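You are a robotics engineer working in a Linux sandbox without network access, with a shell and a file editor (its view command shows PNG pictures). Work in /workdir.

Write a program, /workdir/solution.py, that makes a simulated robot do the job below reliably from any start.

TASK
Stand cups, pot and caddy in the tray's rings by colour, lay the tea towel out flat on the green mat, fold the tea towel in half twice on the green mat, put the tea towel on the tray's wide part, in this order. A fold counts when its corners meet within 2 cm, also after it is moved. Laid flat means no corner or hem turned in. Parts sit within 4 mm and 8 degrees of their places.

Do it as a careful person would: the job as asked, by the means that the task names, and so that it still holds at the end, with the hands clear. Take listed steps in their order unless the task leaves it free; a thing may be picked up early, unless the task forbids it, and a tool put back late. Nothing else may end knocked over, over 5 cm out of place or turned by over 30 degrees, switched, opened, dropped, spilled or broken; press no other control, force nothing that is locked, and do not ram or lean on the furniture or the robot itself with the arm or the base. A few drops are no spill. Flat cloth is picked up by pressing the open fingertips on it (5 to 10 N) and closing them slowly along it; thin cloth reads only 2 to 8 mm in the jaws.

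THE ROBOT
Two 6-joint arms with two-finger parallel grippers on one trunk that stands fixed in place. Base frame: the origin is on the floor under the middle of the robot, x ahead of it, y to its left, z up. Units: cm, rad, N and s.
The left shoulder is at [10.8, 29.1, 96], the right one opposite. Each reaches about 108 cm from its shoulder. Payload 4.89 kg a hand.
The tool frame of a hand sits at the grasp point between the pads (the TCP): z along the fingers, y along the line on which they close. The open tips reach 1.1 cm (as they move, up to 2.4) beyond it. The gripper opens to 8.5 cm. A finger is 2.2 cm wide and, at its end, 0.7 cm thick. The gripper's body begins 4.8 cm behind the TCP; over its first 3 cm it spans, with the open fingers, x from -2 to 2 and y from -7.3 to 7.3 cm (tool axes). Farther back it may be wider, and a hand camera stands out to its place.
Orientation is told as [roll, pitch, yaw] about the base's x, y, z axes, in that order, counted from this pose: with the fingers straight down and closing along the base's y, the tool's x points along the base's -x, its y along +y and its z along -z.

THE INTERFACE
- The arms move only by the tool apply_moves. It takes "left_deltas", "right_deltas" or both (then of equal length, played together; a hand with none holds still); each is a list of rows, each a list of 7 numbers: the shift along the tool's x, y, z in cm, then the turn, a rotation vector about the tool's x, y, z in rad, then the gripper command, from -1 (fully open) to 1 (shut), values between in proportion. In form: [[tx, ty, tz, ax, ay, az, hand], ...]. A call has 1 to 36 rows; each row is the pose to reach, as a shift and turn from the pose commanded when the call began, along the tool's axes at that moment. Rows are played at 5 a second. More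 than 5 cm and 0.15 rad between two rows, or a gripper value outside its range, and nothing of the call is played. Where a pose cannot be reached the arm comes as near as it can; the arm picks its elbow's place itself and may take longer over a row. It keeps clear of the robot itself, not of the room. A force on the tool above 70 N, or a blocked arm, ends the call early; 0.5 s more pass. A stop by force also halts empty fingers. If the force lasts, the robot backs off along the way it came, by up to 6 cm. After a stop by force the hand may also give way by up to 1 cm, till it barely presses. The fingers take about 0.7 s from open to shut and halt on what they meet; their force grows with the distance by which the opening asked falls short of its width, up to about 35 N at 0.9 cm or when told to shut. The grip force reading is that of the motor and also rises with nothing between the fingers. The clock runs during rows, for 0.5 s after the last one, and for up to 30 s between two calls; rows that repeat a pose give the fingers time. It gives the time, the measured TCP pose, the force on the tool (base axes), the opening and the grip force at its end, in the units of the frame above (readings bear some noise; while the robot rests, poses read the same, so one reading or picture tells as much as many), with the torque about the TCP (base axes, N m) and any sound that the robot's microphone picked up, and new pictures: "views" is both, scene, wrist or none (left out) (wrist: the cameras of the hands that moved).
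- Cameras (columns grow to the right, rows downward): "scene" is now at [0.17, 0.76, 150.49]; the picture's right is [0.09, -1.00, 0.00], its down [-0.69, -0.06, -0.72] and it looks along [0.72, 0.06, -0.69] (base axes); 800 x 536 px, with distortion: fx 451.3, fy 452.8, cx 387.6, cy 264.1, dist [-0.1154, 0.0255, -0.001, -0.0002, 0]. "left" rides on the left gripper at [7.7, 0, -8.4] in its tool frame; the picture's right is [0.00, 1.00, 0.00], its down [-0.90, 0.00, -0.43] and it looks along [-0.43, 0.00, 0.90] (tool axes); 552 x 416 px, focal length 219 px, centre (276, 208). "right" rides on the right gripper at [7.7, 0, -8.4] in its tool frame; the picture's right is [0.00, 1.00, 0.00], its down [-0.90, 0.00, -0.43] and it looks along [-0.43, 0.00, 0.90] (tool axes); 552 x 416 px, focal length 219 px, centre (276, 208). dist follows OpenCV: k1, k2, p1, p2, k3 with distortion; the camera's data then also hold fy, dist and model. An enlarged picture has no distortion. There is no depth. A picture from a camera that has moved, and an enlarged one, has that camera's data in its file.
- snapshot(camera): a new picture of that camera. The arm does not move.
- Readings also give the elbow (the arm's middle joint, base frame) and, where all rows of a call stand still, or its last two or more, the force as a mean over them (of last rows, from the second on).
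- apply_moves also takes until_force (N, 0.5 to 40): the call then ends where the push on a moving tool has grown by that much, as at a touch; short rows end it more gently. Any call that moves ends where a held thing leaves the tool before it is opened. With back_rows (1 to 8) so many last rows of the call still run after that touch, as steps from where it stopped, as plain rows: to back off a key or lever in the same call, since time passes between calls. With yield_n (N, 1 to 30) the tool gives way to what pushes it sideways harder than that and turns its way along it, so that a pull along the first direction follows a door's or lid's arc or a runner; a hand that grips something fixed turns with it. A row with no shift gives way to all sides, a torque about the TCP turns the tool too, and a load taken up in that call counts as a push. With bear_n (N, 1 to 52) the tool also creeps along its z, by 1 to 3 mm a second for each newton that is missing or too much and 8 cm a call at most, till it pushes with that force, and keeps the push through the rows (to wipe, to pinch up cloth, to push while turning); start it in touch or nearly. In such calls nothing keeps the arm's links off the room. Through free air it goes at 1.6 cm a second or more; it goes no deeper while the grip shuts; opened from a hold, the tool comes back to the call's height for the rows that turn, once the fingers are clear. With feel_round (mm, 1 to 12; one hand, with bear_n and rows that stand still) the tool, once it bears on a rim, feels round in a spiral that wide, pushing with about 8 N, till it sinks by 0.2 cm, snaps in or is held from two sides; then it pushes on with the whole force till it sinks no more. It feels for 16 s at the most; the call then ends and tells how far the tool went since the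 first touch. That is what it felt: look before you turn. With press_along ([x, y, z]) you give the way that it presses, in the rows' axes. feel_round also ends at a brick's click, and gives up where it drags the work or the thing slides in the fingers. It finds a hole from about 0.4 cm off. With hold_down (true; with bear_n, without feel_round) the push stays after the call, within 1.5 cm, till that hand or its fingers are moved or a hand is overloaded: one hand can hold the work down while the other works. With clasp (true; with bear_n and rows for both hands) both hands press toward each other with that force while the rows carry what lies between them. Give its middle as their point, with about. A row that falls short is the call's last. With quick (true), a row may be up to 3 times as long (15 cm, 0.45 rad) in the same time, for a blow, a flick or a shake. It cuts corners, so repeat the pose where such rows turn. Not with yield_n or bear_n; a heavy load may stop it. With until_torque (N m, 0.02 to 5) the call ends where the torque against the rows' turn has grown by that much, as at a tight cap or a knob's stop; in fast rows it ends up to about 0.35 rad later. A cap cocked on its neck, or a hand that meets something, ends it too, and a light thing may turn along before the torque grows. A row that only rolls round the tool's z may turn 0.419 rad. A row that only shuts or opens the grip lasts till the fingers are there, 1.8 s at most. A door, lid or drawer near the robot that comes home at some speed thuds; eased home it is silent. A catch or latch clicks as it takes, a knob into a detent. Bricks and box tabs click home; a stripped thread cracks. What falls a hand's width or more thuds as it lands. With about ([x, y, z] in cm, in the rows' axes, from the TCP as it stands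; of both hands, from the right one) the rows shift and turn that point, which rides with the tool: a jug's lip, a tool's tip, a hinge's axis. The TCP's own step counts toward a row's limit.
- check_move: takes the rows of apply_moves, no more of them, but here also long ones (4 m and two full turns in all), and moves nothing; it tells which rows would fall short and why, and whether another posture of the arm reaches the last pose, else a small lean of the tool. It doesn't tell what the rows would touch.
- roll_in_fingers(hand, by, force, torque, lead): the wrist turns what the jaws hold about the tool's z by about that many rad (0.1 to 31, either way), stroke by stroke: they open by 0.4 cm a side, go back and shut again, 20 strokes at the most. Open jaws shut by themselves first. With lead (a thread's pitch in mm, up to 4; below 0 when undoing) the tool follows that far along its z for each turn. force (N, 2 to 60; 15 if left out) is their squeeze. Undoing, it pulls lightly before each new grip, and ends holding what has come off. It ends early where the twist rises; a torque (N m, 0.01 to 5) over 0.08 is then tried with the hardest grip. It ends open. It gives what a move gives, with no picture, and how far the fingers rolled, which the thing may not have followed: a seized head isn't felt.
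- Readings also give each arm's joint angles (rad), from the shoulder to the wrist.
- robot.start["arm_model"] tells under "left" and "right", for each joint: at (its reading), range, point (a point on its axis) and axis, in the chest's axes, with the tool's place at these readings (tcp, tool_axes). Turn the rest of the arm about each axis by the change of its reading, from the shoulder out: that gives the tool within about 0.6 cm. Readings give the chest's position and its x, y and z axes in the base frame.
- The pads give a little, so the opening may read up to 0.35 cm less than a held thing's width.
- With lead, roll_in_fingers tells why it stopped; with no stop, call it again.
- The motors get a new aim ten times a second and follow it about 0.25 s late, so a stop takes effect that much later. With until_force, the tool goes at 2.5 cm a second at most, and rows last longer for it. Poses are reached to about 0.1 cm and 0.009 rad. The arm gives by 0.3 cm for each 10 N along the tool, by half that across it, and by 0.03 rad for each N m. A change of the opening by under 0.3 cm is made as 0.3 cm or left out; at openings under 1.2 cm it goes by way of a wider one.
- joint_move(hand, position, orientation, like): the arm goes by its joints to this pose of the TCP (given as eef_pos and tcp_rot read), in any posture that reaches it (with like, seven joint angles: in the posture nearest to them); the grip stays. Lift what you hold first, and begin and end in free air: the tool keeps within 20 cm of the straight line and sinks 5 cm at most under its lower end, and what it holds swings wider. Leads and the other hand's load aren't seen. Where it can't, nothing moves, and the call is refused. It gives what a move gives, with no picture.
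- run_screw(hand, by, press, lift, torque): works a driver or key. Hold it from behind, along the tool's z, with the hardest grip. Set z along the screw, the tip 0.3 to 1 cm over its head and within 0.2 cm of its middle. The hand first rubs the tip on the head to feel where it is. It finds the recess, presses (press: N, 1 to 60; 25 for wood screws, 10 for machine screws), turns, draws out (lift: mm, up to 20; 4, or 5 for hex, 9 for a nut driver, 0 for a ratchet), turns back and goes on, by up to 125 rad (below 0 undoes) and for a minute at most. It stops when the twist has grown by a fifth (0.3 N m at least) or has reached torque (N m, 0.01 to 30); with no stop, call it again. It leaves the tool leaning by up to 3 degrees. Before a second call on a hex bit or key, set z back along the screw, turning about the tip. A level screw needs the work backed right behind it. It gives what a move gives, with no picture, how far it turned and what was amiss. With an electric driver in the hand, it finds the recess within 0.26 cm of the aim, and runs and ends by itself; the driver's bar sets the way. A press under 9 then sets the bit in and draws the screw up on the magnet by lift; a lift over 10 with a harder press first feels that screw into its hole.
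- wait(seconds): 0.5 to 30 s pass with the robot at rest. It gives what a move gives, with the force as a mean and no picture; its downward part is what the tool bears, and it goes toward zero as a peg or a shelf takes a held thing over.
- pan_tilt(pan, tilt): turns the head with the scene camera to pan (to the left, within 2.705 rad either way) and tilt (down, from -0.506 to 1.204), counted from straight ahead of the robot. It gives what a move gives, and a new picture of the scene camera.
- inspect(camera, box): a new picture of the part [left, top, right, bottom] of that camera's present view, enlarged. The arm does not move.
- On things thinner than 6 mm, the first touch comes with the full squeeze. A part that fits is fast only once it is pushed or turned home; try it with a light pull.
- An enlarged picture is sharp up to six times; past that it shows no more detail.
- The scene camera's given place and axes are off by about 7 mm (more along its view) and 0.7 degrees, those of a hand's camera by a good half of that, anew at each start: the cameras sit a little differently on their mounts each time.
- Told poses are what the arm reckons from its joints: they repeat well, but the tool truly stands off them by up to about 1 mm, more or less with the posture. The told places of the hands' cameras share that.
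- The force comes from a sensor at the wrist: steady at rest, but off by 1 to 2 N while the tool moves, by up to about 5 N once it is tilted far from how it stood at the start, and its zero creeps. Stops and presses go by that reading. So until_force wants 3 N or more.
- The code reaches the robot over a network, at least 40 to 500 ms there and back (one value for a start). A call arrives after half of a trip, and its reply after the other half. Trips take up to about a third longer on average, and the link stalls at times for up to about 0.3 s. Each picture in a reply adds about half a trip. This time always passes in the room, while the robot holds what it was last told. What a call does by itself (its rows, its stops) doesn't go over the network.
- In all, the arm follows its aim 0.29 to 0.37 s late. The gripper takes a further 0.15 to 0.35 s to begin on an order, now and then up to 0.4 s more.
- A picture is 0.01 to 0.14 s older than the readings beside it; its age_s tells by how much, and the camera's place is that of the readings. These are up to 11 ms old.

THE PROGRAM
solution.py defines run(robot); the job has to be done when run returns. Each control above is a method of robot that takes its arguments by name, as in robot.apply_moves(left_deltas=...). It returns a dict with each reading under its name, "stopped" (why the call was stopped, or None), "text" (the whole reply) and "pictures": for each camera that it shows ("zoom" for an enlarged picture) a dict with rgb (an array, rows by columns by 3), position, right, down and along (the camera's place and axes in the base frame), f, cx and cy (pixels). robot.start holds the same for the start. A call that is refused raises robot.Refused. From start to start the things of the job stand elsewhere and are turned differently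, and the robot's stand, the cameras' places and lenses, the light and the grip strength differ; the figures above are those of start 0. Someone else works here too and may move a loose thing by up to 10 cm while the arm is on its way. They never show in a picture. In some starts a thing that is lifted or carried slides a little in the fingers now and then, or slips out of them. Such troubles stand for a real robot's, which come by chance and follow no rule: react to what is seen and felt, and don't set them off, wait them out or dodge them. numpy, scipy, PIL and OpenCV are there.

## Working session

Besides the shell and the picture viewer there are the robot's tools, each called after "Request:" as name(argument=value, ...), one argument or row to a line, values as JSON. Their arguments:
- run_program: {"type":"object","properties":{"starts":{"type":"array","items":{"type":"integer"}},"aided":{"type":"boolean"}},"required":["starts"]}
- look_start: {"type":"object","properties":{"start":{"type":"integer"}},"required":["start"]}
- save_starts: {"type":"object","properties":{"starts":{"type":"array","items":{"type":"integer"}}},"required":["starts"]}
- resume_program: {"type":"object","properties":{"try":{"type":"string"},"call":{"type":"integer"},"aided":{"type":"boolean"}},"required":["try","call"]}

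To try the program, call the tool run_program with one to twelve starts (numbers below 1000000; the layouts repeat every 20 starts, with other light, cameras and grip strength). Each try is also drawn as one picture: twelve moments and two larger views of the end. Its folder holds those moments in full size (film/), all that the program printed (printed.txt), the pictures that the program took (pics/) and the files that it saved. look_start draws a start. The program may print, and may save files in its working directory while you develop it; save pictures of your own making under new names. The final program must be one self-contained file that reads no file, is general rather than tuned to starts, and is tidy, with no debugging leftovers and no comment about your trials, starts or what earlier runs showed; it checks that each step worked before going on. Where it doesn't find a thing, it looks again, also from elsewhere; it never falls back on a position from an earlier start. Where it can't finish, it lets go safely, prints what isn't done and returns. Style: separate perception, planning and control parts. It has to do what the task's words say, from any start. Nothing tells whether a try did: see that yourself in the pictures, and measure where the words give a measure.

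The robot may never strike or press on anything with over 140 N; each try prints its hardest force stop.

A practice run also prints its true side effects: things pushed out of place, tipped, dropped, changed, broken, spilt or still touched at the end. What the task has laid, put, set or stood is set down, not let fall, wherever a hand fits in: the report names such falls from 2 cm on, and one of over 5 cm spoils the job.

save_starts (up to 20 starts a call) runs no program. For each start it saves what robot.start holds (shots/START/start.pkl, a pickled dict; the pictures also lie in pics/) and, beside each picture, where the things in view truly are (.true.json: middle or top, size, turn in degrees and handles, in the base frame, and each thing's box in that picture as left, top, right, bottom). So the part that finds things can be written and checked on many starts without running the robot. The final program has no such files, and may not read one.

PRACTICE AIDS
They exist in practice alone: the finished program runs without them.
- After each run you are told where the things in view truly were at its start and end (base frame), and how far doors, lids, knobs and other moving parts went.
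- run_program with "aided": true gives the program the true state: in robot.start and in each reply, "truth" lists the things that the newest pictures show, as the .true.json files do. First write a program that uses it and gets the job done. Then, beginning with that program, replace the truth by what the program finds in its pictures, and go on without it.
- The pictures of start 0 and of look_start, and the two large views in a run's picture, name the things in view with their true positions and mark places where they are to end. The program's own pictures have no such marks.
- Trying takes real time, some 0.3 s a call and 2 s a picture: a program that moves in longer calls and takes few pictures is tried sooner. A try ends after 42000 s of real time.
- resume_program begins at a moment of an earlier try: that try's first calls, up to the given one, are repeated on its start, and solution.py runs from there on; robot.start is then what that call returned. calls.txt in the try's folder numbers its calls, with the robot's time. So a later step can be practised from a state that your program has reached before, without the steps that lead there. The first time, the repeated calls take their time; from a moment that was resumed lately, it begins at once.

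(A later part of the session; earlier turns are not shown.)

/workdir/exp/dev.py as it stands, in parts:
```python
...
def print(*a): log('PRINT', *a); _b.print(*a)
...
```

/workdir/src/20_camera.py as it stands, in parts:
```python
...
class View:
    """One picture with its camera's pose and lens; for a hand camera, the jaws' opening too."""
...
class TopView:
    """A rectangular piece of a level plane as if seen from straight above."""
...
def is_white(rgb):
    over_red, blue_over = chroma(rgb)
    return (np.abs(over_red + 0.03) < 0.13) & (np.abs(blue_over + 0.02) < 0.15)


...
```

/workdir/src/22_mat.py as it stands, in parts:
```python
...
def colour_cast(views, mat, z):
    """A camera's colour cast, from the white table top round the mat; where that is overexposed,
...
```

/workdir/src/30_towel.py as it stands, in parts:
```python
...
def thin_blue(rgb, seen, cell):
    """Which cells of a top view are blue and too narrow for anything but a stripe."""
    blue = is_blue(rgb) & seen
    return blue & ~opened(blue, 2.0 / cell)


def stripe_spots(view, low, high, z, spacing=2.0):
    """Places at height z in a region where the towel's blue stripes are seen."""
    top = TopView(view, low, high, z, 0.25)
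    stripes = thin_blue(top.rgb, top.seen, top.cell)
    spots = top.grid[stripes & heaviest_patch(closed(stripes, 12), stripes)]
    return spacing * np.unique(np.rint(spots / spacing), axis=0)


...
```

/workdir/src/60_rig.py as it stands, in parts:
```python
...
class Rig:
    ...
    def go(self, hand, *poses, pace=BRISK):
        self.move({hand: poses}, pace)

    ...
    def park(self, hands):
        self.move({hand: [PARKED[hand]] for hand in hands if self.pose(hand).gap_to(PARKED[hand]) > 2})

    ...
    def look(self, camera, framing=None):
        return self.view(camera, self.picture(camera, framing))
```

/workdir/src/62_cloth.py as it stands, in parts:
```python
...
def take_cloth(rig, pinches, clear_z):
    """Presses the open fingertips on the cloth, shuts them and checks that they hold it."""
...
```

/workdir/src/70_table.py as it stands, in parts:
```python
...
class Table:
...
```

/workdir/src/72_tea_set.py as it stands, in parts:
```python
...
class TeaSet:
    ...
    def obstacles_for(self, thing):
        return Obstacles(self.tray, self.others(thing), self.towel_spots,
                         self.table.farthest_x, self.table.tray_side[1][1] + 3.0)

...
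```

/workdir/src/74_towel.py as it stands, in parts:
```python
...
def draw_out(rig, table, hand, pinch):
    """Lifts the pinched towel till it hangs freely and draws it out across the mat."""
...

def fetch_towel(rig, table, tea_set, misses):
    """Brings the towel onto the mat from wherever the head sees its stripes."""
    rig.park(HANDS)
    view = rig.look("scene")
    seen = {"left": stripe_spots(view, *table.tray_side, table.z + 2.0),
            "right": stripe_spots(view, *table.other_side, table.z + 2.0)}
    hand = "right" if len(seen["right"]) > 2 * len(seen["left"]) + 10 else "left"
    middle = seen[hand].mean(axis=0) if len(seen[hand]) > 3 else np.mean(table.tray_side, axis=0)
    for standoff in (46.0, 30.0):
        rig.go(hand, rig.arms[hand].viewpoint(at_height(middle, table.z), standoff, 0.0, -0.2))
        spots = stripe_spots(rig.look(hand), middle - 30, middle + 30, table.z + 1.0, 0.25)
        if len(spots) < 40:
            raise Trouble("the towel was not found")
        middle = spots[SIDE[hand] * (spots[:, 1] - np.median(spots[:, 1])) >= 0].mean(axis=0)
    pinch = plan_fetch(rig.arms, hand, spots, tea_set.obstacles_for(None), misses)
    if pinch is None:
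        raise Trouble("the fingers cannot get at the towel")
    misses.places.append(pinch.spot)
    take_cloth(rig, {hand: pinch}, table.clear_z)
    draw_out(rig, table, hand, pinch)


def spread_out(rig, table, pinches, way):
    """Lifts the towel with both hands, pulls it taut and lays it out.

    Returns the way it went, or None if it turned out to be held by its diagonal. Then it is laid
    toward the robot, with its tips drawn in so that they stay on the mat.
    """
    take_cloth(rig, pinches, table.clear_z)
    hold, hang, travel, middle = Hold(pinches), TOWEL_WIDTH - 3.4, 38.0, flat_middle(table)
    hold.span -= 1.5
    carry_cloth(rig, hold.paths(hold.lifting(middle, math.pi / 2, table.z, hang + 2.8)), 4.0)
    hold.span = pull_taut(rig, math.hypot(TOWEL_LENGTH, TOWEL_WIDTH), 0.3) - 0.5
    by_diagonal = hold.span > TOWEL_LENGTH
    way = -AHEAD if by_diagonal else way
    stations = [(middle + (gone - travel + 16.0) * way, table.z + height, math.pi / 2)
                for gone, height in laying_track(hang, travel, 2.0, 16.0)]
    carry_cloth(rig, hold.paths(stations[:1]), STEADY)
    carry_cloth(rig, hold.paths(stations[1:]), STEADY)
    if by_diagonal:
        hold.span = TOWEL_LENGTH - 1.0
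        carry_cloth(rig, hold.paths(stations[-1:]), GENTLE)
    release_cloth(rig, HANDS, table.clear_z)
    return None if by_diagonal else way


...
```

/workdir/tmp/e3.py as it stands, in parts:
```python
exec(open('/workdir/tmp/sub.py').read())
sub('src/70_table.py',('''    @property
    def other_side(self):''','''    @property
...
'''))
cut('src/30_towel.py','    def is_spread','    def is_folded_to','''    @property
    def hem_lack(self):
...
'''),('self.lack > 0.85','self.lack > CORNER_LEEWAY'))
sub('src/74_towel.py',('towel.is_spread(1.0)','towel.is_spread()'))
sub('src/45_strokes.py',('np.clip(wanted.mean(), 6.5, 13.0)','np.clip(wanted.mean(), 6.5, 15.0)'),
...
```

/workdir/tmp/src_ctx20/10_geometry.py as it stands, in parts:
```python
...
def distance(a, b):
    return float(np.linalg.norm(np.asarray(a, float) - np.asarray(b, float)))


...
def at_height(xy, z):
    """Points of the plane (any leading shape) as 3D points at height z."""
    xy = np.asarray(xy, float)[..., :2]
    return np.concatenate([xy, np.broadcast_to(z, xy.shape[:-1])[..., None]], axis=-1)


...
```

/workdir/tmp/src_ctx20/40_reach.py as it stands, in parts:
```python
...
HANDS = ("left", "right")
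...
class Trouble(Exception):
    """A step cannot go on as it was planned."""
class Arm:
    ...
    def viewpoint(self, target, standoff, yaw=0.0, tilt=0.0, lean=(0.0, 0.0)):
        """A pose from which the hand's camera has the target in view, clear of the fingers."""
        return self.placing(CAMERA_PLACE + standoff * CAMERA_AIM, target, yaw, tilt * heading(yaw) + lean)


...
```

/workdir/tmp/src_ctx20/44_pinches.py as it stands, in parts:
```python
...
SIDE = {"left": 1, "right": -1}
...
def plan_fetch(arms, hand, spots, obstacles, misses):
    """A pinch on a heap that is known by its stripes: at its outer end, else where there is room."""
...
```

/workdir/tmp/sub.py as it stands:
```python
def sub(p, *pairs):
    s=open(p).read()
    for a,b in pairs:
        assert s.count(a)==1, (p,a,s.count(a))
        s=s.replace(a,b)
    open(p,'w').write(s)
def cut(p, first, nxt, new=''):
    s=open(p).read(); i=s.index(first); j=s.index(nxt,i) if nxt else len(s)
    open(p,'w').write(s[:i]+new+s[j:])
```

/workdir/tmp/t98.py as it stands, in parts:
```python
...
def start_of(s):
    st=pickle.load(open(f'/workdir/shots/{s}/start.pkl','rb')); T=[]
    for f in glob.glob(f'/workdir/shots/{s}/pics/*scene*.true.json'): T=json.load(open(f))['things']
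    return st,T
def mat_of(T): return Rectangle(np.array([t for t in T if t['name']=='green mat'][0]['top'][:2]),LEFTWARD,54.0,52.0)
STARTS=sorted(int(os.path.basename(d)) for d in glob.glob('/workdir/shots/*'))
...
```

View /workdir/tmp/m.png

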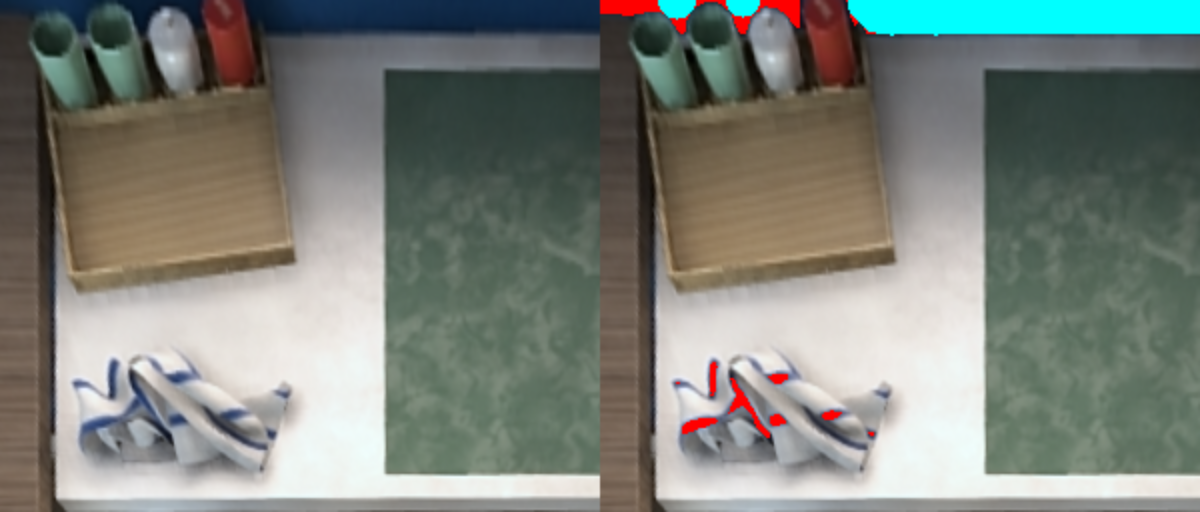

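```bash
cd /workdir; cat src/72_tea_set.py src/60_rig.py src/62_cloth.py
```

```text
# ======================================================================================
# The job: cups, pot and caddy into their rings
# ======================================================================================

@dataclass
class TeaSet:
    """The tray, the kind that each ring is meant for, and the things that were found."""
    table: Table
    tray: Tray
    kinds: list
    things: list
    towel_spots: np.ndarray

    def seated(self, ring):
        return next((thing for thing in self.things if thing.kind is self.kinds[ring] and thing.tilt < 0.1
                     and distance(thing.foot[:2], self.tray.seat(ring)[:2]) < 0.45), None)

    def missing(self, kind):
        return kind.count - sum(thing.kind is kind for thing in self.things)

    def others(self, thing):
        return [other for other in self.things if other is not thing]

    def obstacles_for(self, thing):
        return Obstacles(self.tray, self.others(thing), self.towel_spots,
                         self.table.farthest_x, self.table.tray_side[1][1] + 3.0)

    @property
    def loose(self):
        seated = [self.seated(ring) for ring in range(4)]
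        return [thing for thing in self.things if thing not in seated]


def view_table(rig, middle, corners, variant):
    """Views of a part of the table from the head and from two places of the left hand."""
    swing = 0.35 * (0, 1, -1)[variant % 3]
    rig.park(["left"])
    views = [rig.look("scene", corners)]
    for aside, yaw in ((8.0, swing - 0.5), (-8.0, swing + 0.5)):
        rig.go("left", rig.arms["left"].viewpoint(middle + (0, aside, 0), 40.0, yaw, 0.15))
        views.append(rig.look("left"))
    return views


def view_tray_side(rig, table, variant):
    corners = table.mat.centre + list(itertools.product((-28.0, 30.0), (15.0, 69.0)))
    middle = table.mat.centre + ((-6.0, 38.0), (0.0, 42.0), (-11.0, 34.0))[variant % 3]
    return view_table(rig, at_height(middle, table.z), at_height(corners, table.z), variant)


def seek_missing(rig, tea_set, views, region):
    """Looks from close by at the places in a region where missing things may stand or lie."""
    def looked_at(guess):
        close_views = []
        for pose in close_viewpoints(rig.arms["left"], guess, tea_set.obstacles_for(None)):
            rig.go("left", pose)
            close_views.append(rig.look("left"))
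        return find_pose(views + close_views, guess, tea_set.tray)

    for kind in filter(tea_set.missing, KINDS):
        found = []
        for guess in find_likely(views, kind, region, tea_set.tray, tea_set.things):
            found = apart(found + [looked_at(guess)])
            if sum(thing.score > 0.58 for thing in found) >= tea_set.missing(kind):
                break
        for thing in found:
            if tea_set.missing(kind) and thing.score > 0.46 and not thing.overlaps(tea_set.things):
                tea_set.things.append(thing)


def survey_tea_set(rig, table, variant, known=None):
    """Finds the tray and the things. Rings that things hide keep the kinds known before."""
    views = view_tray_side(rig, table, variant)
    tray, fit = refine_tray(views, known.tray, known.things) if known else (None, 0.0)
    tray = tray if fit > 0.5 else find_tray(views, *table.tray_side, table.z)
    kinds = tray and (known.kinds if known else ring_kinds(views, tray))
    if not kinds:
        raise Trouble("the tray and its rings were not found")
    tea_set = TeaSet(table, tray, kinds, find_standing(views, table.things_side, tray),
                     stripe_spots(views[0], *table.tray_side, table.z + 2.0))
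    seek_missing(rig, tea_set, views, table.things_side)
    if variant % 3 == 2 and any(map(tea_set.missing, KINDS)):
        views = view_table(rig, at_height(table.mat.centre, table.z), at_height(table.mat.corners(4.0), table.z), 0)
        seek_missing(rig, tea_set, views, table.other_side)
    return tea_set


def holds_thing(rig, kind):
    return rig.asked["left"] + 0.15 < rig.opening("left") < 2 * kind.radius + 0.2


def pick_up(rig, carry):
    """Looks at the thing from close by, grips it and lifts it to the carrying height."""
    def raised(height):
        return drawn_up(carry.grasp.pose(thing, carry.pick_spin), height)

    thing, name, width = carry.thing, carry.thing.kind.name, 2 * carry.thing.kind.radius
    rise = carry.obstacles.carried(thing).foot[2] - thing.foot[2]
    rig.preset(["left"], width + PICK_GAP)
    rig.go("left", raised(rise))
    view = rig.look("left")
    seen = refine_place([view], thing, 1.0)
    if seen.score < 0.25 or colour_share([view], seen)[0] < 0.15:
        raise Trouble(f"the {name} is no longer where it was")
    thing.foot = seen.foot
    if rig.go_until_touch("left", raised(min(rise, 5.0)), raised(0.0), pace=0.5, force=6.0):
        raise Trouble(f"the fingers met something above the {name}")
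    rig.grip(["left"], width - SQUEEZE)
    if not holds_thing(rig, thing.kind):
        raise Trouble(f"the {name} is not between the fingers")
    rig.carries_thing = True
    rig.go("left", raised(rise), pace=2.0)


def sight_ring(rig, tea_set, carry):
    """Notes from the hand's camera how the thing sits in the jaws and where the tray stands."""
    view, pose = rig.look("left"), rig.pose("left")
    held = refine_held(view, carry.grasp.held(carry.thing.kind, pose), pose.axes[:, 1])
    if held.score > 0.45:
        carry.grasp = Grasp.seen(held, pose)
    tray, fit = refine_tray([view], tea_set.tray, tea_set.others(carry.thing) + [held], reach=0.6)
    if fit < 0.35:
        raise Trouble("the tray is no longer where it was")
    tea_set.tray = tray


def lower_into_ring(rig, tea_set, carry, ring):
    """Steers the held thing over its ring by sight and lowers it till it stands on the floor."""
    def over_seat(above):
        return carry.grasp.pose(Thing(kind, tea_set.tray.seat(ring) + above * UP, UP), carry.goal_spin)

    def height():
        return carry.grasp.held(kind, rig.pose("left")).foot[2] - tea_set.tray.floor_z

    kind, arm = carry.thing.kind, rig.arms["left"]
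    sight_ring(rig, tea_set, carry)
    crowding = carry.obstacles.crowding(*arm.shape_at(over_seat(0.4), 2 * kind.radius - 0.2))
    if crowding == math.inf or not arm.reaches(over_seat(0.0), 0.3):
        raise Trouble(f"the {kind.name} has shifted in the fingers")
    for _ in range(2):
        rig.go("left", over_seat(6.0), over_seat(1.9), pace=1.5)
        sight_ring(rig, tea_set, carry)
        rig.go_until_touch("left", over_seat(1.3), over_seat(-1.6), pace=0.2)
        if height() > 0.22:
            rig.feel_for_hole("left")
        if height() < 0.35 and holds_thing(rig, kind):
            return
    raise Trouble(f"the {kind.name} does not go into its ring")


def lower_onto_ground(rig, carry):
    rig.go_until_touch("left", carry.grasp.pose(carry.goal.moved(-0.5 * UP), carry.goal_spin), pace=0.4)


def let_go_of(rig, kind):
    rig.grip(["left"], 2 * kind.radius + RELEASE_GAP)
    rig.go("left", drawn_up(rig.pose("left"), CARRY_HEIGHT - Tray.FLOOR), pace=2.0)


def carry_out(rig, carry, lower):
    """Picks a thing up, brings it over its goal, lowers it and lets go; or else puts it back."""
    pick_up(rig, carry)
    try:
        rig.go("left", *carry.path(rig.arms["left"])[1:], pace=STEADY)
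        lower()
    except Trouble:
        if holds_thing(rig, carry.thing.kind):
            path = carry.way_back.path(rig.arms["left"])
            rig.rise(["left"], path[0].position[2])
            rig.go("left", *path[1:], pace=STEADY)
            lower_onto_ground(rig, carry.way_back)
            let_go_of(rig, carry.thing.kind)
        raise
    let_go_of(rig, carry.thing.kind)


def fill_ring(rig, tea_set, ring):
    """Brings a loose thing of the ring's kind into the ring, the handiest one unless one has tipped
    over. Tells whether it could."""
    goal = Thing(tea_set.kinds[ring], tea_set.tray.seat(ring), UP)
    things = [thing for thing in tea_set.loose if thing.kind is goal.kind]
    carry = cheapest(plan_carry(rig.arms["left"], thing, goal, tea_set.obstacles_for(thing))
                     for thing in [thing for thing in things if thing.tilt > 0.1] or things)
    if carry:
        carry_out(rig, carry, lambda: lower_into_ring(rig, tea_set, carry, ring))
        carry.thing.foot, carry.thing.axis = tea_set.tray.seat(ring), UP
    return carry is not None


def make_way(rig, tea_set, ring):
    """Takes aside onto the mat whatever keeps a ring from being filled: a thing that blocks it or
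    has tipped over, else a neighbour of the wanted thing, else that thing itself."""
    def remoteness(thing):
        places = [tea_set.tray.seat(ring)] + [other.middle for other in wanted if other is not thing]
        return min(min(distance(thing.middle[:2], place[:2]) for place in places) + 2.0 * (thing not in loose),
                   5.0 if thing.tilt > 0.1 else 9.5 if thing in wanted else math.inf)

    table, kind, loose = tea_set.table, tea_set.kinds[ring], tea_set.loose
    wanted = [thing for thing in loose if thing.kind is kind]
    spots = np.array([table.near_x, table.left_y]) + list(itertools.product((10, 18, 26), (-6, -12)))
    for thing in sorted(tea_set.things if wanted else [], key=remoteness):
        carry = remoteness(thing) < 10.0 and plan_aside(rig.arms["left"], thing, spots,
                                                        tea_set.obstacles_for(thing))
        if carry:
            return carry_out(rig, carry, lambda: lower_onto_ground(rig, carry))
    raise Trouble(f"no {kind.name} was found within reach")


def seat_tea_set(rig, table, tea_set=None):
    """Fills the rings until a fresh look shows each thing in its own; returns that look."""
    cleared_for = None
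    for attempt in range(16):
        try:
            tea_set = survey_tea_set(rig, table, attempt, tea_set)
            empty = [ring for ring in ring_order(rig.arms["left"], tea_set.tray)
                     if not tea_set.seated(ring)]
            if not empty:
                return tea_set
            for ring in sorted(empty, key=lambda ring: ring != cleared_for):
                if not fill_ring(rig, tea_set, ring):
                    make_way(rig, tea_set, ring)
                    cleared_for = ring
                    break
        except Trouble as trouble:
            print(f"Looking again: {trouble}.")
            rig.grip(["left"], min(max(rig.opening("left"), 2 * CUP.radius) + RELEASE_GAP, FULLY_OPEN))
        rig.rise(["left"], table.z + 22)
        rig.preset(["left"], FULLY_OPEN)
    raise Trouble("not all of the cups, pot and caddy could be stood in their rings")


# ======================================================================================
# Control: arms, grippers and cameras
# ======================================================================================

BRISK, STEADY, GENTLE = 4.8, 3.0, 1.0
PARKED = {"left": Pose([48.0, 62.0, 104.0]), "right": Pose([50.0, -50.0, 104.0])}


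class Rig:
    """The robot, commanded in poses of the base frame. Paces are in cm a row."""

    def __init__(self, robot):
        self.robot, self.reply = robot, robot.start
        self.arms = {hand: Arm(robot.start, hand) for hand in HANDS}
        self.asked = {hand: min(FULLY_OPEN, self.opening(hand)) for hand in HANDS}
        self.carries_thing = False
        self.lenses = dict(robot.start["pictures"])
        self.mounts = {camera: np.zeros(6) for camera in self.lenses}
        self.whites = {camera: rough_cast(picture["rgb"]) for camera, picture in self.lenses.items()}

    def call(self, control, **arguments):
        try:
            return getattr(self.robot, control)(**arguments)
        except self.robot.Refused as refusal:
            raise Trouble(f"{control} was refused ({refusal})") from None

    def pose(self, hand):
        axes = Rotation.from_euler("xyz", self.reply[hand + "_tcp_rot"]).as_matrix() @ TOOL_DOWN
        return Pose.from_axes(self.reply[hand + "_eef_pos"], axes,
                              self.arms[hand].rough_yaw(self.reply[hand + "_joint angles"]))

    @property
    def time(self):
        return self.reply["time"]

    def opening(self, hand):
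        return self.reply[hand + "_width"]

    def tip(self, hand):
        return self.pose(hand).place_of(tip_reach(self.opening(hand)) * UP)

    @staticmethod
    def row(base, pose, opening):
        return [*map(float, (pose.position - base.position) @ base.axes),
                *map(float, Rotation.from_matrix(base.axes.T @ pose.axes).as_rotvec()),
                float(1 - 2 * opening / FULLY_OPEN)]

    def play(self, rows, openings=None, **options):
        """Plays rows of poses, in as many calls as it takes; tells whether they all ran.

        A call also ends where an arm lags a little or cloth drops off the fingers. The rows are
        then taken up from there.
        """
        first, total = 0, min(map(len, rows.values()), default=0)
        while first < total:
            bases = {hand: self.pose(hand) for hand in rows}
            indices = list(itertools.takewhile(
                lambda index: all(bases[hand].turn_to(rows[hand][index]) < 2.4 for hand in rows),
                range(first, min(first + 36, total))))
            self.reply = self.call("apply_moves", **options, **{hand + "_deltas": [
                self.row(bases[hand], rows[hand][index], openings[index] if openings else self.asked[hand])
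                for index in indices] for hand in rows})
            stopped = self.reply["stopped"]
            if stopped and (self.carries_thing or "left the tool" not in stopped):
                return False
            gaps = [max(self.pose(hand).gap_to(rows[hand][index]) for hand in rows) for index in indices]
            if not stopped and min(gaps) > 1.6:
                raise Trouble("an arm fell short of a pose")
            ran_out = not stopped and gaps[-1] < max(min(gaps) + 0.1, 1.0)
            first = indices[-1] + 1 if ran_out else max(indices[np.argmin(gaps)], first + 1)
        return True

    def move(self, paths, pace=BRISK):
        """Moves one hand or both together along lists of poses."""
        paths = {hand: [self.pose(hand), *map(self.arms[hand].eased, path)]
                 for hand, path in paths.items()}
        if paths and not self.play(path_rows(paths, pace)):
            raise Trouble(self.reply["stopped"])

    def go(self, hand, *poses, pace=BRISK):
        self.move({hand: poses}, pace)

    def go_until_touch(self, hand, *poses, pace, force=4.0):
        """Moves along poses; tells whether the hand met something on the way."""
        return not self.play(path_rows({hand: [self.pose(hand), *poses]}, pace), until_force=force)

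    def feel_for_hole(self, hand):
        """Presses what the hand holds down and feels round until it sinks."""
        pose = self.pose(hand)
        self.play({hand: [pose] * 2}, bear_n=8.0, feel_round=5.0,
                  press_along=[*map(float, -UP @ pose.axes)])

    def preset(self, hands, opening):
        """Asks for an opening that the jaws take during the next move."""
        self.asked.update({hand: opening for hand in hands})
        self.carries_thing = False

    def grip(self, hands, opening):
        """Sets the opening of the hands' jaws and waits for them."""
        self.preset(hands, opening)
        self.play({hand: [self.pose(hand)] for hand in hands})

    def shut_on_ground(self, hands, press):
        """Shuts the jaws slowly and with their tips pressing down."""
        for _ in range(3):
            count = round(max(map(self.opening, hands)) / 0.45) + 1
            deltas = {}
            for hand in hands:
                pose, first = self.pose(hand), min(self.opening(hand), FULLY_OPEN)
                steps = [first, first, *np.linspace(first, 0.0, count), 0.0]
                deltas[hand + "_deltas"] = [self.row(pose, pose, step * (step > 1.25)) for step in steps]
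            self.reply = self.call("apply_moves", **deltas, bear_n=press)
            if not self.reply["stopped"]:
                break
        self.preset(hands, 0.0)

    def rise(self, hands, z, pace=STEADY):
        """Lifts the hands that are lower than z straight up to that height."""
        poses = {hand: self.pose(hand) for hand in hands}
        self.move({hand: [pose.raised_to(z)] for hand, pose in poses.items()
                   if pose.position[2] < z - 1}, pace)

    def park(self, hands):
        self.move({hand: [PARKED[hand]] for hand in hands if self.pose(hand).gap_to(PARKED[hand]) > 2})

    def turn_head(self, pan, tilt):
        self.reply = self.call("pan_tilt", pan=pan, tilt=tilt)
        self.lenses["scene"] = self.reply["pictures"]["scene"]

    def picture(self, camera, framing=None):
        """A new picture; enlarged round the points of framing, if they are given."""
        if framing is None:
            return self.call("snapshot", camera=camera)["pictures"][camera]
        lens = self.lenses[camera]
        if camera in HANDS:
            pose = self.pose(camera)
            axes = zip(("right", "down", "along"), CAMERA_AXES @ pose.axes.T)
            lens = dict(lens, position=pose.place_of(CAMERA_PLACE), **dict(axes))
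        pixels = View(lens, self.mounts[camera]).project(framing)[0]
        size = np.array(lens["rgb"].shape[1::-1])
        half = size / 2 * np.clip((np.ptp(pixels, axis=0) / size).max(), 0.17, 0.98)
        middle = np.clip((pixels.min(axis=0) + pixels.max(axis=0)) / 2, half, size - half)
        box = [int(round(value)) for value in (*(middle - half), *(middle + half))]
        return self.call("inspect", camera=camera, box=box)["pictures"]["zoom"]

    def view(self, camera, picture):
        return View(picture, self.mounts[camera], self.whites[camera],
                    self.opening(camera) if camera in HANDS else None)

    def look(self, camera, framing=None):
        return self.view(camera, self.picture(camera, framing))


# ======================================================================================
# Control: pinching, stretching, sliding and letting go of cloth
# ======================================================================================

PINCH_PRESS, SLIDE_PRESS = 8.0, 5.0


def set_fingertips_down(rig, poses, clear_z):
    """Brings the hands by way of a clear height to just above the poses; an idle one makes room."""
    rig.rise(HANDS, clear_z, BRISK)
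    rig.park([hand for hand in HANDS if hand not in poses])
    rig.move({hand: [pose.raised_to(clear_z), pose.shifted(3.5 * UP)]
              for hand, pose in poses.items()})
    rig.move({hand: [pose.shifted(0.4 * UP)] for hand, pose in poses.items()}, GENTLE)


def holds_cloth(rig, hand):
    return rig.asked[hand] == 0.0 and 0.06 < rig.opening(hand) < 2.2


def check_hold(rig, hands):
    if not all(holds_cloth(rig, hand) for hand in hands):
        raise Trouble("the towel is not between the fingers")


def take_cloth(rig, pinches, clear_z):
    """Presses the open fingertips on the cloth, shuts them and checks that they hold it."""
    for hand, pinch in pinches.items():
        rig.preset([hand], pinch.opening)
    set_fingertips_down(rig, {hand: pinch.pose for hand, pinch in pinches.items()}, clear_z)
    rig.shut_on_ground(pinches, PINCH_PRESS)
    check_hold(rig, pinches)


def carry_cloth(rig, paths, pace):
    rig.move(paths, pace)
    check_hold(rig, paths)


def pull_taut(rig, longest, pace):
    """Moves the hands apart along y until the cloth between them is taut; returns its span."""
    def span():
        return rig.tip("left")[1] - rig.tip("right")[1]

    shift = at_height(LEFTWARD * max(longest - span(), 0.0) / 2, 0.0)
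    paths = {hand: [rig.pose(hand), rig.pose(hand).shifted(SIDE[hand] * shift)] for hand in HANDS}
    rig.play(path_rows(paths, pace), until_force=3.0)
    check_hold(rig, HANDS)
    return span()


def release_cloth(rig, hands, clear_z):
    """Opens the jaws if they are shut and draws the fingers back along themselves, then up."""
    rig.grip([hand for hand in hands if rig.asked[hand] < PARTED], PARTED)
    rig.move({hand: [pose.shifted(-5.0 * pose.axes[:, 2])]
              for hand in hands for pose in [rig.pose(hand)]}, 2.0)
    rig.rise(hands, clear_z, BRISK)


def slide_cloth(rig, strokes, opening, clear_z, pace=GENTLE):
    """Presses the open fingertips on the cloth and slides it along strokes."""
    rig.preset(strokes, opening)
    set_fingertips_down(rig, {hand: poses[0] for hand, poses in strokes.items()}, clear_z)
    rows = path_rows(strokes, pace)
    for first in range(0, min(map(len, rows.values())), 32):
        above = {hand: (rig.pose(hand).position - rows[hand][first].position) * UP for hand in rows}
        rig.play({hand: [rig.pose(hand)] * 4 + [pose.shifted(above[hand]) for pose in poses[first:][:32]]
                  for hand, poses in rows.items()}, bear_n=SLIDE_PRESS)
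    rig.rise(strokes, clear_z)


def slide_held_cloth(rig, paths, clear_z):
    """Slides cloth that the left hand holds, with the right fingertips pressed on its other end."""
    landing = paths["right"][0]
    rig.preset(["right"], WIDE_OPENING)
    rig.go("right", landing.raised_to(clear_z + 3.0), landing.shifted(3.5 * UP))
    rig.move({"left": paths["left"][:1], "right": [landing.shifted(0.4 * UP)]}, GENTLE)
    rig.play({"right": [rig.pose("right")] * 5}, bear_n=PINCH_PRESS)
    rows = path_rows(paths, 1.2)
    for first in range(0, len(rows["left"]), 24):
        easing = np.clip((rig.reply["right_ft_force"][2] - PINCH_PRESS) / 40, -0.2, 0.2)
        above = (rig.pose("right").position - rows["right"][max(first - 1, 0)].position + easing) * UP
        if not rig.play({"left": rows["left"][first:][:24],
                         "right": [pose.shifted(above) for pose in rows["right"][first:][:24]]}):
            raise Trouble(rig.reply["stopped"])
        check_hold(rig, ["left"])
    rig.rise(["right"], clear_z + 3.0)
    rig.park(["right"])


def scoop_cloth(rig, strokes, clear_z, crimp=False):
    """Takes the open fingertips along strokes without pressing; to crimp, pinches at their end."""
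    rig.preset(strokes, PINCH_OPENING)
    set_fingertips_down(rig, {hand: poses[0] for hand, poses in strokes.items()}, clear_z)
    rig.move(strokes, 0.4)
    if crimp:
        rig.shut_on_ground(strokes, PINCH_PRESS)
        release_cloth(rig, strokes, clear_z)
    rig.rise(strokes, clear_z)


def work_jaws(rig, grips, stations):
    """Plays one row for each station of face grips, with the opening that it tells."""
    rig.preset(grips, stations[-1][-1])
    rig.play(grip_paths(grips, stations), [opening for *_, opening in stations])


def take_hem(rig, grips, approach, clear_z):
    """Takes a hem that hangs over the table's edge by its faces; tells whether all hands have it."""
    around, lifting, shutting = approach
    rig.park([hand for hand in HANDS if hand not in grips])
    rig.preset(grips, FULLY_OPEN)
    rig.move(grip_paths(grips, around[:1]))
    rig.move(grip_paths(grips, around[1:]), STEADY)
    rig.move(grip_paths(grips, lifting), 0.7)
    work_jaws(rig, grips, shutting)
    if all(holds_cloth(rig, hand) for hand in grips):
        return True
    release_cloth(rig, grips, clear_z)
    return False
```

```bash
cd /workdir; cat src/44_pinches.py src/45_strokes.py src/46_tracks.py
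```

```text
# ======================================================================================
# Planning: where to pinch the towel
# ======================================================================================

SIDE = {"left": 1, "right": -1}
TRAIL = {hand: unit([0.35, side]) for hand, side in SIDE.items()}  # from a hand to the tail it lays
PARTED, PINCH_OPENING, WIDE_OPENING = 2.8, 3.5, 8.0  # to let cloth go, pinch it and slide it
LEANS = sorted(np.arange(-0.7, 0.71, 0.05), key=abs)


@dataclass
class Pinch:
    """Open fingertips set down at a spot; the ridge that they raise has the hand's yaw."""
    arm: Arm
    spot: np.ndarray
    ridge: np.ndarray
    opening: float
    pose: Pose

    def at(self, xy, z, turned=0.0, lean=(0.0, 0.0)):
        """The pose that has the shut fingertips at another place."""
        return self.arm.placing(SHUT_TIP, at_height(xy, z), self.pose.yaw + turned, np.array(lean))


def fingertips_on(spot, z, yaw, lean, opening):
    """The pose with both open fingertips at height z. For that it leans about its closing line."""
    tips = at_height(spot, z + FINGER_HALF_WIDTH * abs(math.sin(lean)))
    return Pose.placing(tip_reach(opening) * UP, tips, yaw, lean * heading(yaw))


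def can_set_down(arm, pose):
    return arm.reaches(pose) and arm.reaches(pose.shifted(4.0 * UP))


def plan_pinch(arm, spot, ridge, z, opening, later_ridge=None):
    """The handiest way to set both fingertips down astride a ridge, or None; and its cost.

    With a later ridge, the hand may face either way, and has room to be turned to that.
    """
    half_turns = (0,) if later_ridge is None else (0, -1, 1, -2, 2)
    turned = 0.0 if later_ridge is None else turn_between(ridge, later_ridge)
    best = (None, math.inf)
    for half_turn, lean in itertools.product(half_turns, LEANS):
        yaw = angle_of(ridge) + half_turn * math.pi
        cost = 2 * lean ** 2 + 0.3 * (half_turn % 2) + 0.03 * abs(yaw)
        if cost < best[1] and abs(yaw + turned) < arm.roll_limit - 0.7:
            pose = fingertips_on(spot, z, yaw, lean, opening)
            if can_set_down(arm, pose):
                best = (Pinch(arm, spot, ridge, opening, pose), cost)
    return best


def spot_near(towel, tip, ridge, opening, spare):
    """The place next to a tip at which both fingertips come down well within the cloth."""
    spots = tip.place + square_of_shifts(7.0, 0.2)[:, :2]
    spots = np.vstack([spots[towel.top.lookup(towel.depth, spots) > 0], tip.place])
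    pads = np.array([a * FINGER_HALF_WIDTH * ridge + b * opening / 2 * left_of(ridge)
                     for a in (-1, 1) for b in (-1, 1)])
    depths = towel.top.lookup(towel.depth, spots[:, None] + pads).min(axis=1)
    return spots[np.argmin(np.linalg.norm(spots - tip.place, axis=1)
                           + 4.0 * spare * np.maximum(spare - depths, 0))]


class Misses:
    """Where the towel was tried in vain; there the next pinch goes further in, and wider."""

    def __init__(self):
        self.places = []

    def count(self, place):
        return sum(distance(place, other) < 6.0 for other in self.places)


def plan_tip_pinch(arm, towel, tip, ridge, z, misses, later_ridge):
    """A pinch at a tip, and its cost. If the arm can't reach it otherwise, it is set askew."""
    count = min(misses.count(tip.place), 3)
    opening = PINCH_OPENING + 0.7 * count
    for skew in (0.0, 0.3, -0.3, 0.6, -0.6):
        skewed = heading(angle_of(ridge) + skew)
        spot = spot_near(towel, tip, skewed, opening, 0.75 + 0.4 * count)
        pinch, cost = plan_pinch(arm, spot, skewed, z, opening, later_ridge)
        if pinch:
            return pinch, cost + abs(skew)
    return None, math.inf


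def plan_spread(arms, towel, z, misses, shunned_way):
    """Pinches at the two tips that are likeliest to be the ends of a long hem, or None; and the
    way in which to lay the towel out, which is such that the hem leads and doesn't fold back."""
    best = (0.0, None, None)
    for pair in itertools.permutations(towel.tips(), 2):
        span, line = distance(pair[0].place, pair[1].place), unit(pair[0].place - pair[1].place)
        may_be_hem = span < TOWEL_LENGTH + 2
        if span < TOWEL_WIDTH + 1 or line[1] < 0.3 or (towel.is_open and not may_be_hem):
            continue
        corners = [tip for hand, tip in zip(HANDS, pair) if -SIDE[hand] * tip.along @ line > 0.92]
        as_hem = (may_be_hem * (1 + 2 * sum(tip.likeness for tip in corners))
                  * towel.striped_share(pair[0].place, pair[1].place) ** 2)
        merit = (math.prod((0.4 + tip.likeness) * 0.6 ** misses.count(tip.place) for tip in pair)
                 * (0.5 + as_hem) * min(span / TOWEL_LENGTH, 1.05) ** 4)
        pinches = {}
        for hand, tip in zip(HANDS, pair):
            pinches[hand], cost = plan_tip_pinch(arms[hand], towel, tip, -SIDE[hand] * line, z,
                                                 misses, -SIDE[hand] * LEFTWARD)
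            merit *= math.exp(-0.5 * cost)
        body_is_near = sum(tip.likeness * tip.across @ left_of(line) for tip in corners) > 0.5
        way = AHEAD if body_is_near else -AHEAD
        merit *= 0.3 if way @ shunned_way > 0.5 else 1.0
        if merit > best[0]:
            best = (merit, pinches, way)
    return best[1:]


def plan_lift(arms, towel, z, misses):
    """A hand and its pinch at the tip that is likeliest to be a corner, or None."""
    best = (0.0, None)
    for tip, hand in itertools.product(towel.tips(), HANDS):
        pinch, cost = plan_tip_pinch(arms[hand], towel, tip, unit(tip.along + tip.across), z,
                                     misses, TRAIL[hand])
        merit = ((0.3 + tip.likeness) * distance(tip.place, towel.outline.mean(axis=0))
                 * 0.5 ** misses.count(tip.place) * math.exp(-cost))
        if merit > best[0]:
            best = (merit, (hand, pinch))
    return best[1]


def plan_fetch(arms, hand, spots, obstacles, misses):
    """A pinch on a heap that is known by its stripes: at its outer end, else where there is room."""
    heap = Rectangle.around(spots)
    end, outward = stripes_end(spots, SIDE[hand] * np.sign(heap.along[1]) * heap.along)
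    places = [end - inset * outward for inset in (2.6, 4.0)]
    places += sorted(spots[::max(len(spots) // 40, 1)], key=lambda spot: distance(spot, end))
    for spot in places[min(misses.count(end), 1):]:
        opening = PINCH_OPENING + 1.2 * min(misses.count(spot), 3)
        z = obstacles.tray.ground_at(spot)
        pinch, _ = plan_pinch(arms[hand], spot, -outward, z, opening, TRAIL[hand])
        if pinch and misses.count(spot) < 4 and obstacles.leave_room_for(pinch):
            return pinch
    return None


def plan_crease(arms, outline, z):
    """Pinches near both ends of the line that halves the towel's length; the left hand is nearer."""
    way = unit(outline.point(1, 0) - outline.point(-1, 0))
    pinches = {hand: plan_pinch(arms[hand], outline.point(-side, 0) + 1.8 * side * way, way, z,
                                PINCH_OPENING)[0] for hand, side in SIDE.items()}
    if not all(pinches.values()):
        raise Trouble("the towel's middle line is out of reach")
    return pinches


# ======================================================================================
# Planning: strokes of open fingertips that slide and smooth the towel
# ======================================================================================

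OVERHANG, PACKET_OVERHANG = 4.9, 5.1


def plan_stroke(arm, stations, offset, yaw, z, opening):
    """Poses of a hand that rides on cloth, at an offset and a yaw in the cloth's own axes.

    Stations tell where these axes are to be in turn: as x, y and angle.
    """
    for lean in LEANS:
        poses = [fingertips_on(station[:2] + rotated(offset, station[2]), z, yaw + station[2], lean,
                               opening) for station in np.array(stations)]
        if all(can_set_down(arm, pose) for pose in poses):
            return poses
    raise Trouble("a place on the towel is out of reach")


def plan_shift(arm, spot, shift, z):
    return plan_stroke(arm, [(0.0, 0.0, 0.0), (*shift, 0.0)], spot, 0.0, z, PINCH_OPENING)


def plan_slide(arms, towel, way, goal_x, z):
    """Strokes that slide the towel by its leading corners: to goal_x, but at least so far that
    a trailing hem that is turned under rolls out."""
    inside = towel.top.grid[towel.depth > 2.7]
    spots = {hand: inside[np.argmax(inside @ (way + SIDE[hand] * LEFTWARD))] for hand in HANDS}
    if spots["left"][1] - spots["right"][1] < 20:
        raise Trouble("the towel offers no two corners to slide it by")
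    wanted = np.array([(goal_x - spot[0]) * way[0] - 2.7 for spot in spots.values()])
    shifts = np.clip(wanted.mean(), 6.5, 15.0) + np.clip(wanted - wanted.mean(), -2.0, 2.0)
    return {hand: plan_shift(arms[hand], spots[hand], shift * way, z)
            for hand, shift in zip(HANDS, shifts)}


def plan_squaring(arms, outline, z):
    """Strokes that draw the ends of a skewed towel's shorter diagonal apart."""
    ends = outline.diagonals[0]
    way = unit(ends[0] - ends[1])
    return {hand: plan_shift(arms[hand], end - SIDE[hand] * 5.0 * way,
                             SIDE[hand] * (outline.skew / 4 + 0.3) * way, z)
            for hand, end in zip(HANDS, ends)}


def plan_quarter_turn(arms, outline, goal, z):
    """Strokes that turn the spread towel counterclockwise and bring its middle to a goal."""
    stations = np.linspace((*outline.point(0, 0), outline.bearing), (*goal, math.pi), 9)
    return {hand: plan_stroke(arms[hand], stations, 12.0 * side * AHEAD, -math.pi, z, PINCH_OPENING)
            for hand, side in SIDE.items()}


def plan_overhang(arms, outline, edge_x, overhang, middle_y, z):
    """Strokes that square the towel to the table's edge and slide its near hem straight over it.

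    They go by the far hem, since the near one may be out of sight.
    """
    start = np.array([*outline.point(1, 0), outline.heading])
    end = np.array([edge_x - overhang + TOWEL_WIDTH, middle_y, 0.0])
    run_in = np.clip(start[0] - end[0], 0.0, overhang + 0.3)
    stations = [*np.linspace(start, end + (run_in, 0.0, 0.0), 3), end]
    back, aside = TOWEL_WIDTH - overhang - 0.8 - WIDE_OPENING / 2, outline.breadths[0] / 2 - 1.8
    return {hand: plan_stroke(arms[hand], stations, (-back, side * aside), -side * math.pi / 2, z,
                              WIDE_OPENING) for hand, side in SIDE.items()}


def plan_packet_overhang(arm, middle, angle, edge_x, z):
    """A stroke that turns the packet's open end ahead and slides its closed end over the edge."""
    turned = (middle[0] + abs(angle), middle[1], 0.0)
    end = (edge_x - PACKET_OVERHANG + TOWEL_LENGTH / 4 - 0.2 * abs(angle), middle[1], 0.0)
    stations = [*np.linspace((*middle, angle), turned, 7), end]
    return plan_stroke(arm, stations, (0.0, 0.0), math.pi / 2, z, WIDE_OPENING)


def plan_scoop(arm, corner, z, astride=False):
    """Poses that take a fingertip out over a corner and down on it. A flap that stands up there
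    or lies on top is lifted over its fold and laid down.

    The inner finger does this; or else the outer one, so that the jaws end astride the fold.
    """
    flap = max(corner.lack, 1.2)
    insets, heights = np.array([(2 * flap + 0.6, 0.0), (2 * flap - 0.4, 0.2),
                                (flap - 0.3, 0.7 * flap), (0.0, 0.5 * flap), (0.0, -0.1)]).T
    insets = insets + (PINCH_OPENING / 2 + 0.7 if astride else -PINCH_OPENING / 2)
    stations = at_height(corner.place + insets[:, None] * corner.inward, 0.0)
    yaw = wrap(2 * angle_of(left_of(corner.inward))) / 2
    poses = plan_stroke(arm, stations, (0.0, 0.0), yaw, z, PINCH_OPENING)
    return [pose.shifted(height * UP) for pose, height in zip(poses, heights)]


# ======================================================================================
# Planning: the paths that lay, fold and drag the towel
# ======================================================================================

@dataclass
class Hold:
    """Two pinches that are carried as one. A bearing is that from the right one to the left."""
    pinches: dict

    def __post_init__(self):
        left, right = (self.pinches[hand].spot for hand in HANDS)
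        self.middle, self.bearing = (left + right) / 2, angle_of(left - right)
        self.span = distance(left, right)

    def paths(self, stations):
        """Each hand's poses at stations of middle, z, bearing and, if given, lean."""
        return {hand: [pinch.at(middle + SIDE[hand] * self.span / 2 * heading(bearing), z,
                                wrap(bearing - self.bearing), *lean)
                       for middle, z, bearing, *lean in stations]
                for hand, pinch in self.pinches.items()}

    def lifting(self, middle, bearing, table_z, height):
        """Stations that lift the cloth clear and then bring it over another place."""
        return [(self.middle + gone * (middle - self.middle), table_z + risen * height,
                 self.bearing + gone * wrap(bearing - self.bearing))
                for gone, risen in ((0.0, 0.3), (0.1, 0.8), (0.5, 1.0), (1.0, 1.0))]


def laying_track(hang, travel, last_height, glide=9.0):
    """(Distance gone, height) of a hand that lays hanging cloth out behind itself.

    The tail starts well clear and glides onto the table at a shallow angle, so that it isn't
    turned under. At the end the cloth is dragged a little, which smooths it.
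    """
    return [(0.0, hang + 2.8), (glide, hang - 0.3 * glide + 1.1),
            (min(0.85 * hang + 0.67 * glide, travel - 4.0), 0.2 * hang + 1.0),
            (travel - 2.0, last_height + 1.0), (travel, last_height)]


@dataclass
class FaceGrip:
    """A hand with its pads along a hem, beyond which the cloth lies ahead in a frame (x, y, angle).

    It keeps to a lane of that y, points by `swing` to the left and has its camera on one `side`.
    A station is the x and the height over the table of the lower fingertip, the fingers' pitch
    down from level, and the opening.
    """
    table_z: float
    lane: float
    swing: float
    side: int
    frame: np.ndarray = (0.0, 0.0, 0.0)

    def pose(self, x, height, pitch, opening):
        level = Pose(np.zeros(3), self.swing - self.side * math.pi / 2,
                     math.pi / 2 * heading(self.swing))
        axes = turn((0.0, pitch, 0.0)) @ level.axes
        tip = (x, self.lane, self.table_z + height)
        return Pose.from_axes(tip - axes @ (0.0, -self.side * opening / 2, tip_reach(opening)),
                              axes, level.yaw).taken_along(self.frame)


def grip_paths(grips, stations):
    """Each hand's poses at stations, whose x may be one for each hand."""
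    return {hand: [grip.pose(np.broadcast_to(x, len(grips))[index], *rest)
                   for x, *rest in stations] for index, (hand, grip) in enumerate(grips.items())}


def plan_hem_grips(middle_y, span, table_z):
    """Grips of both hands on a near hem. The hands point a little toward each other, which keeps
    the elbows apart, and to the side on which the hem lies, which spares the wrists."""
    return {hand: FaceGrip(table_z, middle_y + side * span / 2,
                           np.clip(middle_y / 42 - 0.22 * side, -0.22, 0.22), side)
            for hand, side in SIDE.items()}


def steepest_pitch(arms, grips, x, height, most):
    """How far, up to most, the hands can be pitched with their shut fingertips at a place."""
    for pitch in np.arange(most, math.pi / 2, -0.03):
        paths = grip_paths(grips, [(x, height, pitch, 0.0)])
        if all(arms[hand].reaches(paths[hand][0], 0.8) for hand in grips):
            return pitch
    return math.pi / 2


def hem_approach(edge_x, overhang, under, pitch):
    """Stations that bring the open jaws round the table's edge, the lower fingers passing beneath
    a hem that hangs there and that far under the table; that then lift the hem on those fingers;
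    and that shut on it. Any slack left in it would be pinched into a pleat."""
    low = -overhang - 0.55 - (under + 0.3) * math.tan(pitch)
    around = [(-8.0, 13.0, 1.3), (-8.0, 5.0, 1.3), (-6.5, -2.0, 1.0), (-1.5, low + 0.4, pitch + 0.04)]
    lifting = [(under, low, pitch), (under, low + 1.0, pitch), (-0.2, -3.5, pitch + 0.02),
               (-1.8, -1.5, pitch + 0.06)]
    around, lifting = ([(edge_x + x, *rest, FULLY_OPEN) for x, *rest in part]
                       for part in (around, lifting))
    shut = (edge_x - 1.4, 1.0, 0.65, 0.0)
    return around, lifting, [*np.linspace(lifting[-1], shut, 11)[1:], shut, shut, shut]


def hem_release(x, pitch, far_x):
    """Stations that open the jaws while the hands come upright; and that then wipe the held flap
    down with the near fingers, up to far_x."""
    shares_and_openings = [(0.0, 1.3)] * 3 + [(0.1, 1.8), (0.25, 2.4), (0.45, 3.0), (0.65, 3.6),
                                              (0.85, 4.2), (1.0, 4.5), (1.0, 4.5)]
    opening = [(x, 2.0, pitch + share * (math.pi / 2 - pitch), width)
               for share, width in shares_and_openings]
    return opening, [(far_x - back, height, math.pi / 2, 4.5)
                     for back, height in ((1.8, 1.5), (0.5, 1.0), (0.5, 0.4))]
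```

```bash
cd /workdir; python3 - <<'E'
exec(open('/workdir/tmp/sub.py').read())
sub('src/30_towel.py',('''    """Places at height z in a region where the towel's blue stripes are seen."""
    top = TopView(view, low, high, z, 0.25)
    stripes = thin_blue(top.rgb, top.seen, top.cell)
''','''    """Places at height z in a region where the towel's stripes are seen: thin blue amid white."""
    top = TopView(view, low, high, z, 0.25)
    amid_white = ndimage.uniform_filter(np.float32(is_white(top.rgb)), 21) > 0.2
    stripes = thin_blue(top.rgb, top.seen, top.cell) & amid_white
'''))
sub('src/70_table.py',('''    @property
    def other_side(self):
        return self.mat.centre + (-34.0, -50.0), self.mat.centre + (34.0, 0.0)
''','''    @property
    def other_side(self):
        return self.mat.centre + (-34.0, -50.0), self.mat.centre + (34.0, 0.0)

    def clear_of_wall(self, low, high):
        """The part of a region in which the wall's colour can't be taken for the towel's."""
        limit = self.mat.centre + (25.0, 68.0)
        return np.minimum(low, limit - 10.0), np.minimum(high, limit)
'''))
sub('src/72_tea_set.py',('stripe_spots(views[0], *table.tray_side, table.z + 2.0))','stripe_spots(views[0], *table.clear_of_wall(*table.tray_side), table.z + 2.0))'))
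cut('src/74_towel.py','def fetch_towel','def spread_out','''def find_stripes(rig, table):
    """The hand on whose side the towel lies, and its stripes as that hand sees them from close by.

    The hands look first where the head sees stripes, then over both ends of the table.
    """
    rig.park(HANDS)
    view = rig.look("scene")
    seen = {hand: stripe_spots(view, *table.clear_of_wall(*side), table.z + 2.0)
            for hand, side in zip(HANDS, (table.tray_side, table.other_side))}
    hand = "right" if len(seen["right"]) > 2 * len(seen["left"]) + 10 else "left"
    guesses = [(hand, seen[hand].mean(axis=0))] if len(seen[hand]) > 3 else []
    guesses += [("left", table.mat.centre + (-10.0, 45.0)), ("right", table.mat.centre - (10.0, 25.0))]
    for hand, middle in guesses:
        for standoff in (46.0, 30.0):
            rig.go(hand, rig.arms[hand].viewpoint(at_height(middle, table.z), standoff, 0.0, -0.2))
            spots = stripe_spots(rig.look(hand), *table.clear_of_wall(middle - 30, middle + 30),
                                 table.z + 1.0, 0.25)
            if len(spots) < 40:
                break
            middle = spots[SIDE[hand] * (spots[:, 1] - np.median(spots[:, 1])) >= 0].mean(axis=0)
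        else:
            return hand, spots
        rig.park([hand])
    raise Trouble("the towel was not found")


def fetch_towel(rig, table, tea_set, misses):
    """Brings the towel onto the mat from wherever it lies."""
    hand, spots = find_stripes(rig, table)
    pinch = plan_fetch(rig.arms, hand, spots, tea_set.obstacles_for(None), misses)
    if pinch is None:
        raise Trouble("the fingers cannot get at the towel")
    misses.places.append(pinch.spot)
    take_cloth(rig, {hand: pinch}, table.clear_z)
    draw_out(rig, table, hand, pinch)


''')
E
cat > tmp/t108.py <<'E'
# stripe_spots on all saved start pictures: old (no white test) vs new
exec(open('/workdir/tmp/t98.py').read().split("if __name__")[0])
R=[]
for s in STARTS:
    st,T=start_of(s); mat=mat_of(T); tb=Table(72.03,mat); p=st['pictures']['scene']
    v=View(p,white=colour_cast([View(p)],mat,72.03)); tw=[t for t in T if t['name']=='tea towel']
    if not tw: continue
    c=np.array(tw[0]['centre'][:2]) if 'centre' in tw[0] else np.array(tw[0]['own_corners'])[:,:2].mean(0)
    reg=tb.clear_of_wall(*tb.tray_side)
    top=TopView(v,*reg,74.03,0.25); tbm=thin_blue(top.rgb,top.seen,.25); ws=ndimage.uniform_filter(np.float32(is_white(top.rgb)),21)
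    near=np.linalg.norm(top.grid-c,axis=-1)<20
    sp=stripe_spots(v,*reg,74.03); so=stripe_spots(v,*tb.clear_of_wall(*tb.other_side),74.03)
    R.append([s,len(sp),distance(sp.mean(0),c) if len(sp) else -1,len(so),(tbm&near).sum(),(tbm&~near).sum(),np.percentile(ws[tbm&near],5) if (tbm&near).any() else -1,(tbm&~near&(ws>.2)).sum()])
R=np.array(R); print(len(R)); 
for k,n in enumerate('s n dist nother near far ws5 farwhite'.split()): print(n,np.percentile(R[:,k],[0,2,10,50,90,98,100]))
print(R[np.argsort(R[:,1])[:8]]); print(R[np.argsort(-R[:,2])[:5]]); print(R[np.argsort(R[:,6])[:5]])
E
python3 tmp/t108.py
```

```text
120
s [  0.     2.38  11.9  136.5  184.1  193.62 196.  ]
n [13.   16.   21.   38.   49.   53.62 59.  ]
dist [ 0.25  0.31  0.87  2.92  7.03  7.64 44.01]
nother [ 0.   0.   0.   0.   6.1 12.  22. ]
near [262.   334.92 410.5  586.   721.8  792.88 821.  ]
far [  0.    0.    0.    0.   16.2 236.7 463. ]
ws5 [0.46 0.48 0.51 0.58 0.65 0.69 0.7 ]
farwhite [  0.    0.    0.    0.    5.7 236.7 463. ]
[[180.    13.     5.99   5.   406.     0.     0.62   0.  ]
 [182.    14.     7.03   8.   322.    18.     0.64   1.  ]
 [113.    16.     6.95   0.   379.     0.     0.68   0.  ]
 [193.    16.     5.92   0.   435.     0.     0.66   0.  ]
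 [160.    17.     6.31   0.   571.     0.     0.49   0.  ]
 [140.    17.     7.4    5.   527.     0.     0.63   0.  ]
 [  0.    19.     6.09   0.   602.     0.     0.61   0.  ]
 [185.    19.     7.1    0.   372.     0.     0.54   0.  ]]
[[127.    35.    44.01   4.   293.   463.     0.7  463.  ]
 [142.    19.     8.08   0.   413.     0.     0.51   0.  ]
 [159.    31.     7.65   6.   644.     0.     0.48   0.  ]
 [165.    33.     7.64   1.   632.     0.     0.56   0.  ]
 [140.    17.     7.4    5.   527.     0.     0.63   0.  ]]
[[115.    50.     2.61   0.   821.     0.     0.46   0.  ]
 [136.    32.     6.3   10.   616.     0.     0.47   0.  ]
 [155.    45.     1.83   0.   766.     0.     0.48   0.  ]
 [159.    31.     7.65   6.   644.     0.     0.48   0.  ]
 [ 16.    46.     2.82   4.   682.     0.     0.49   0.  ]]
```

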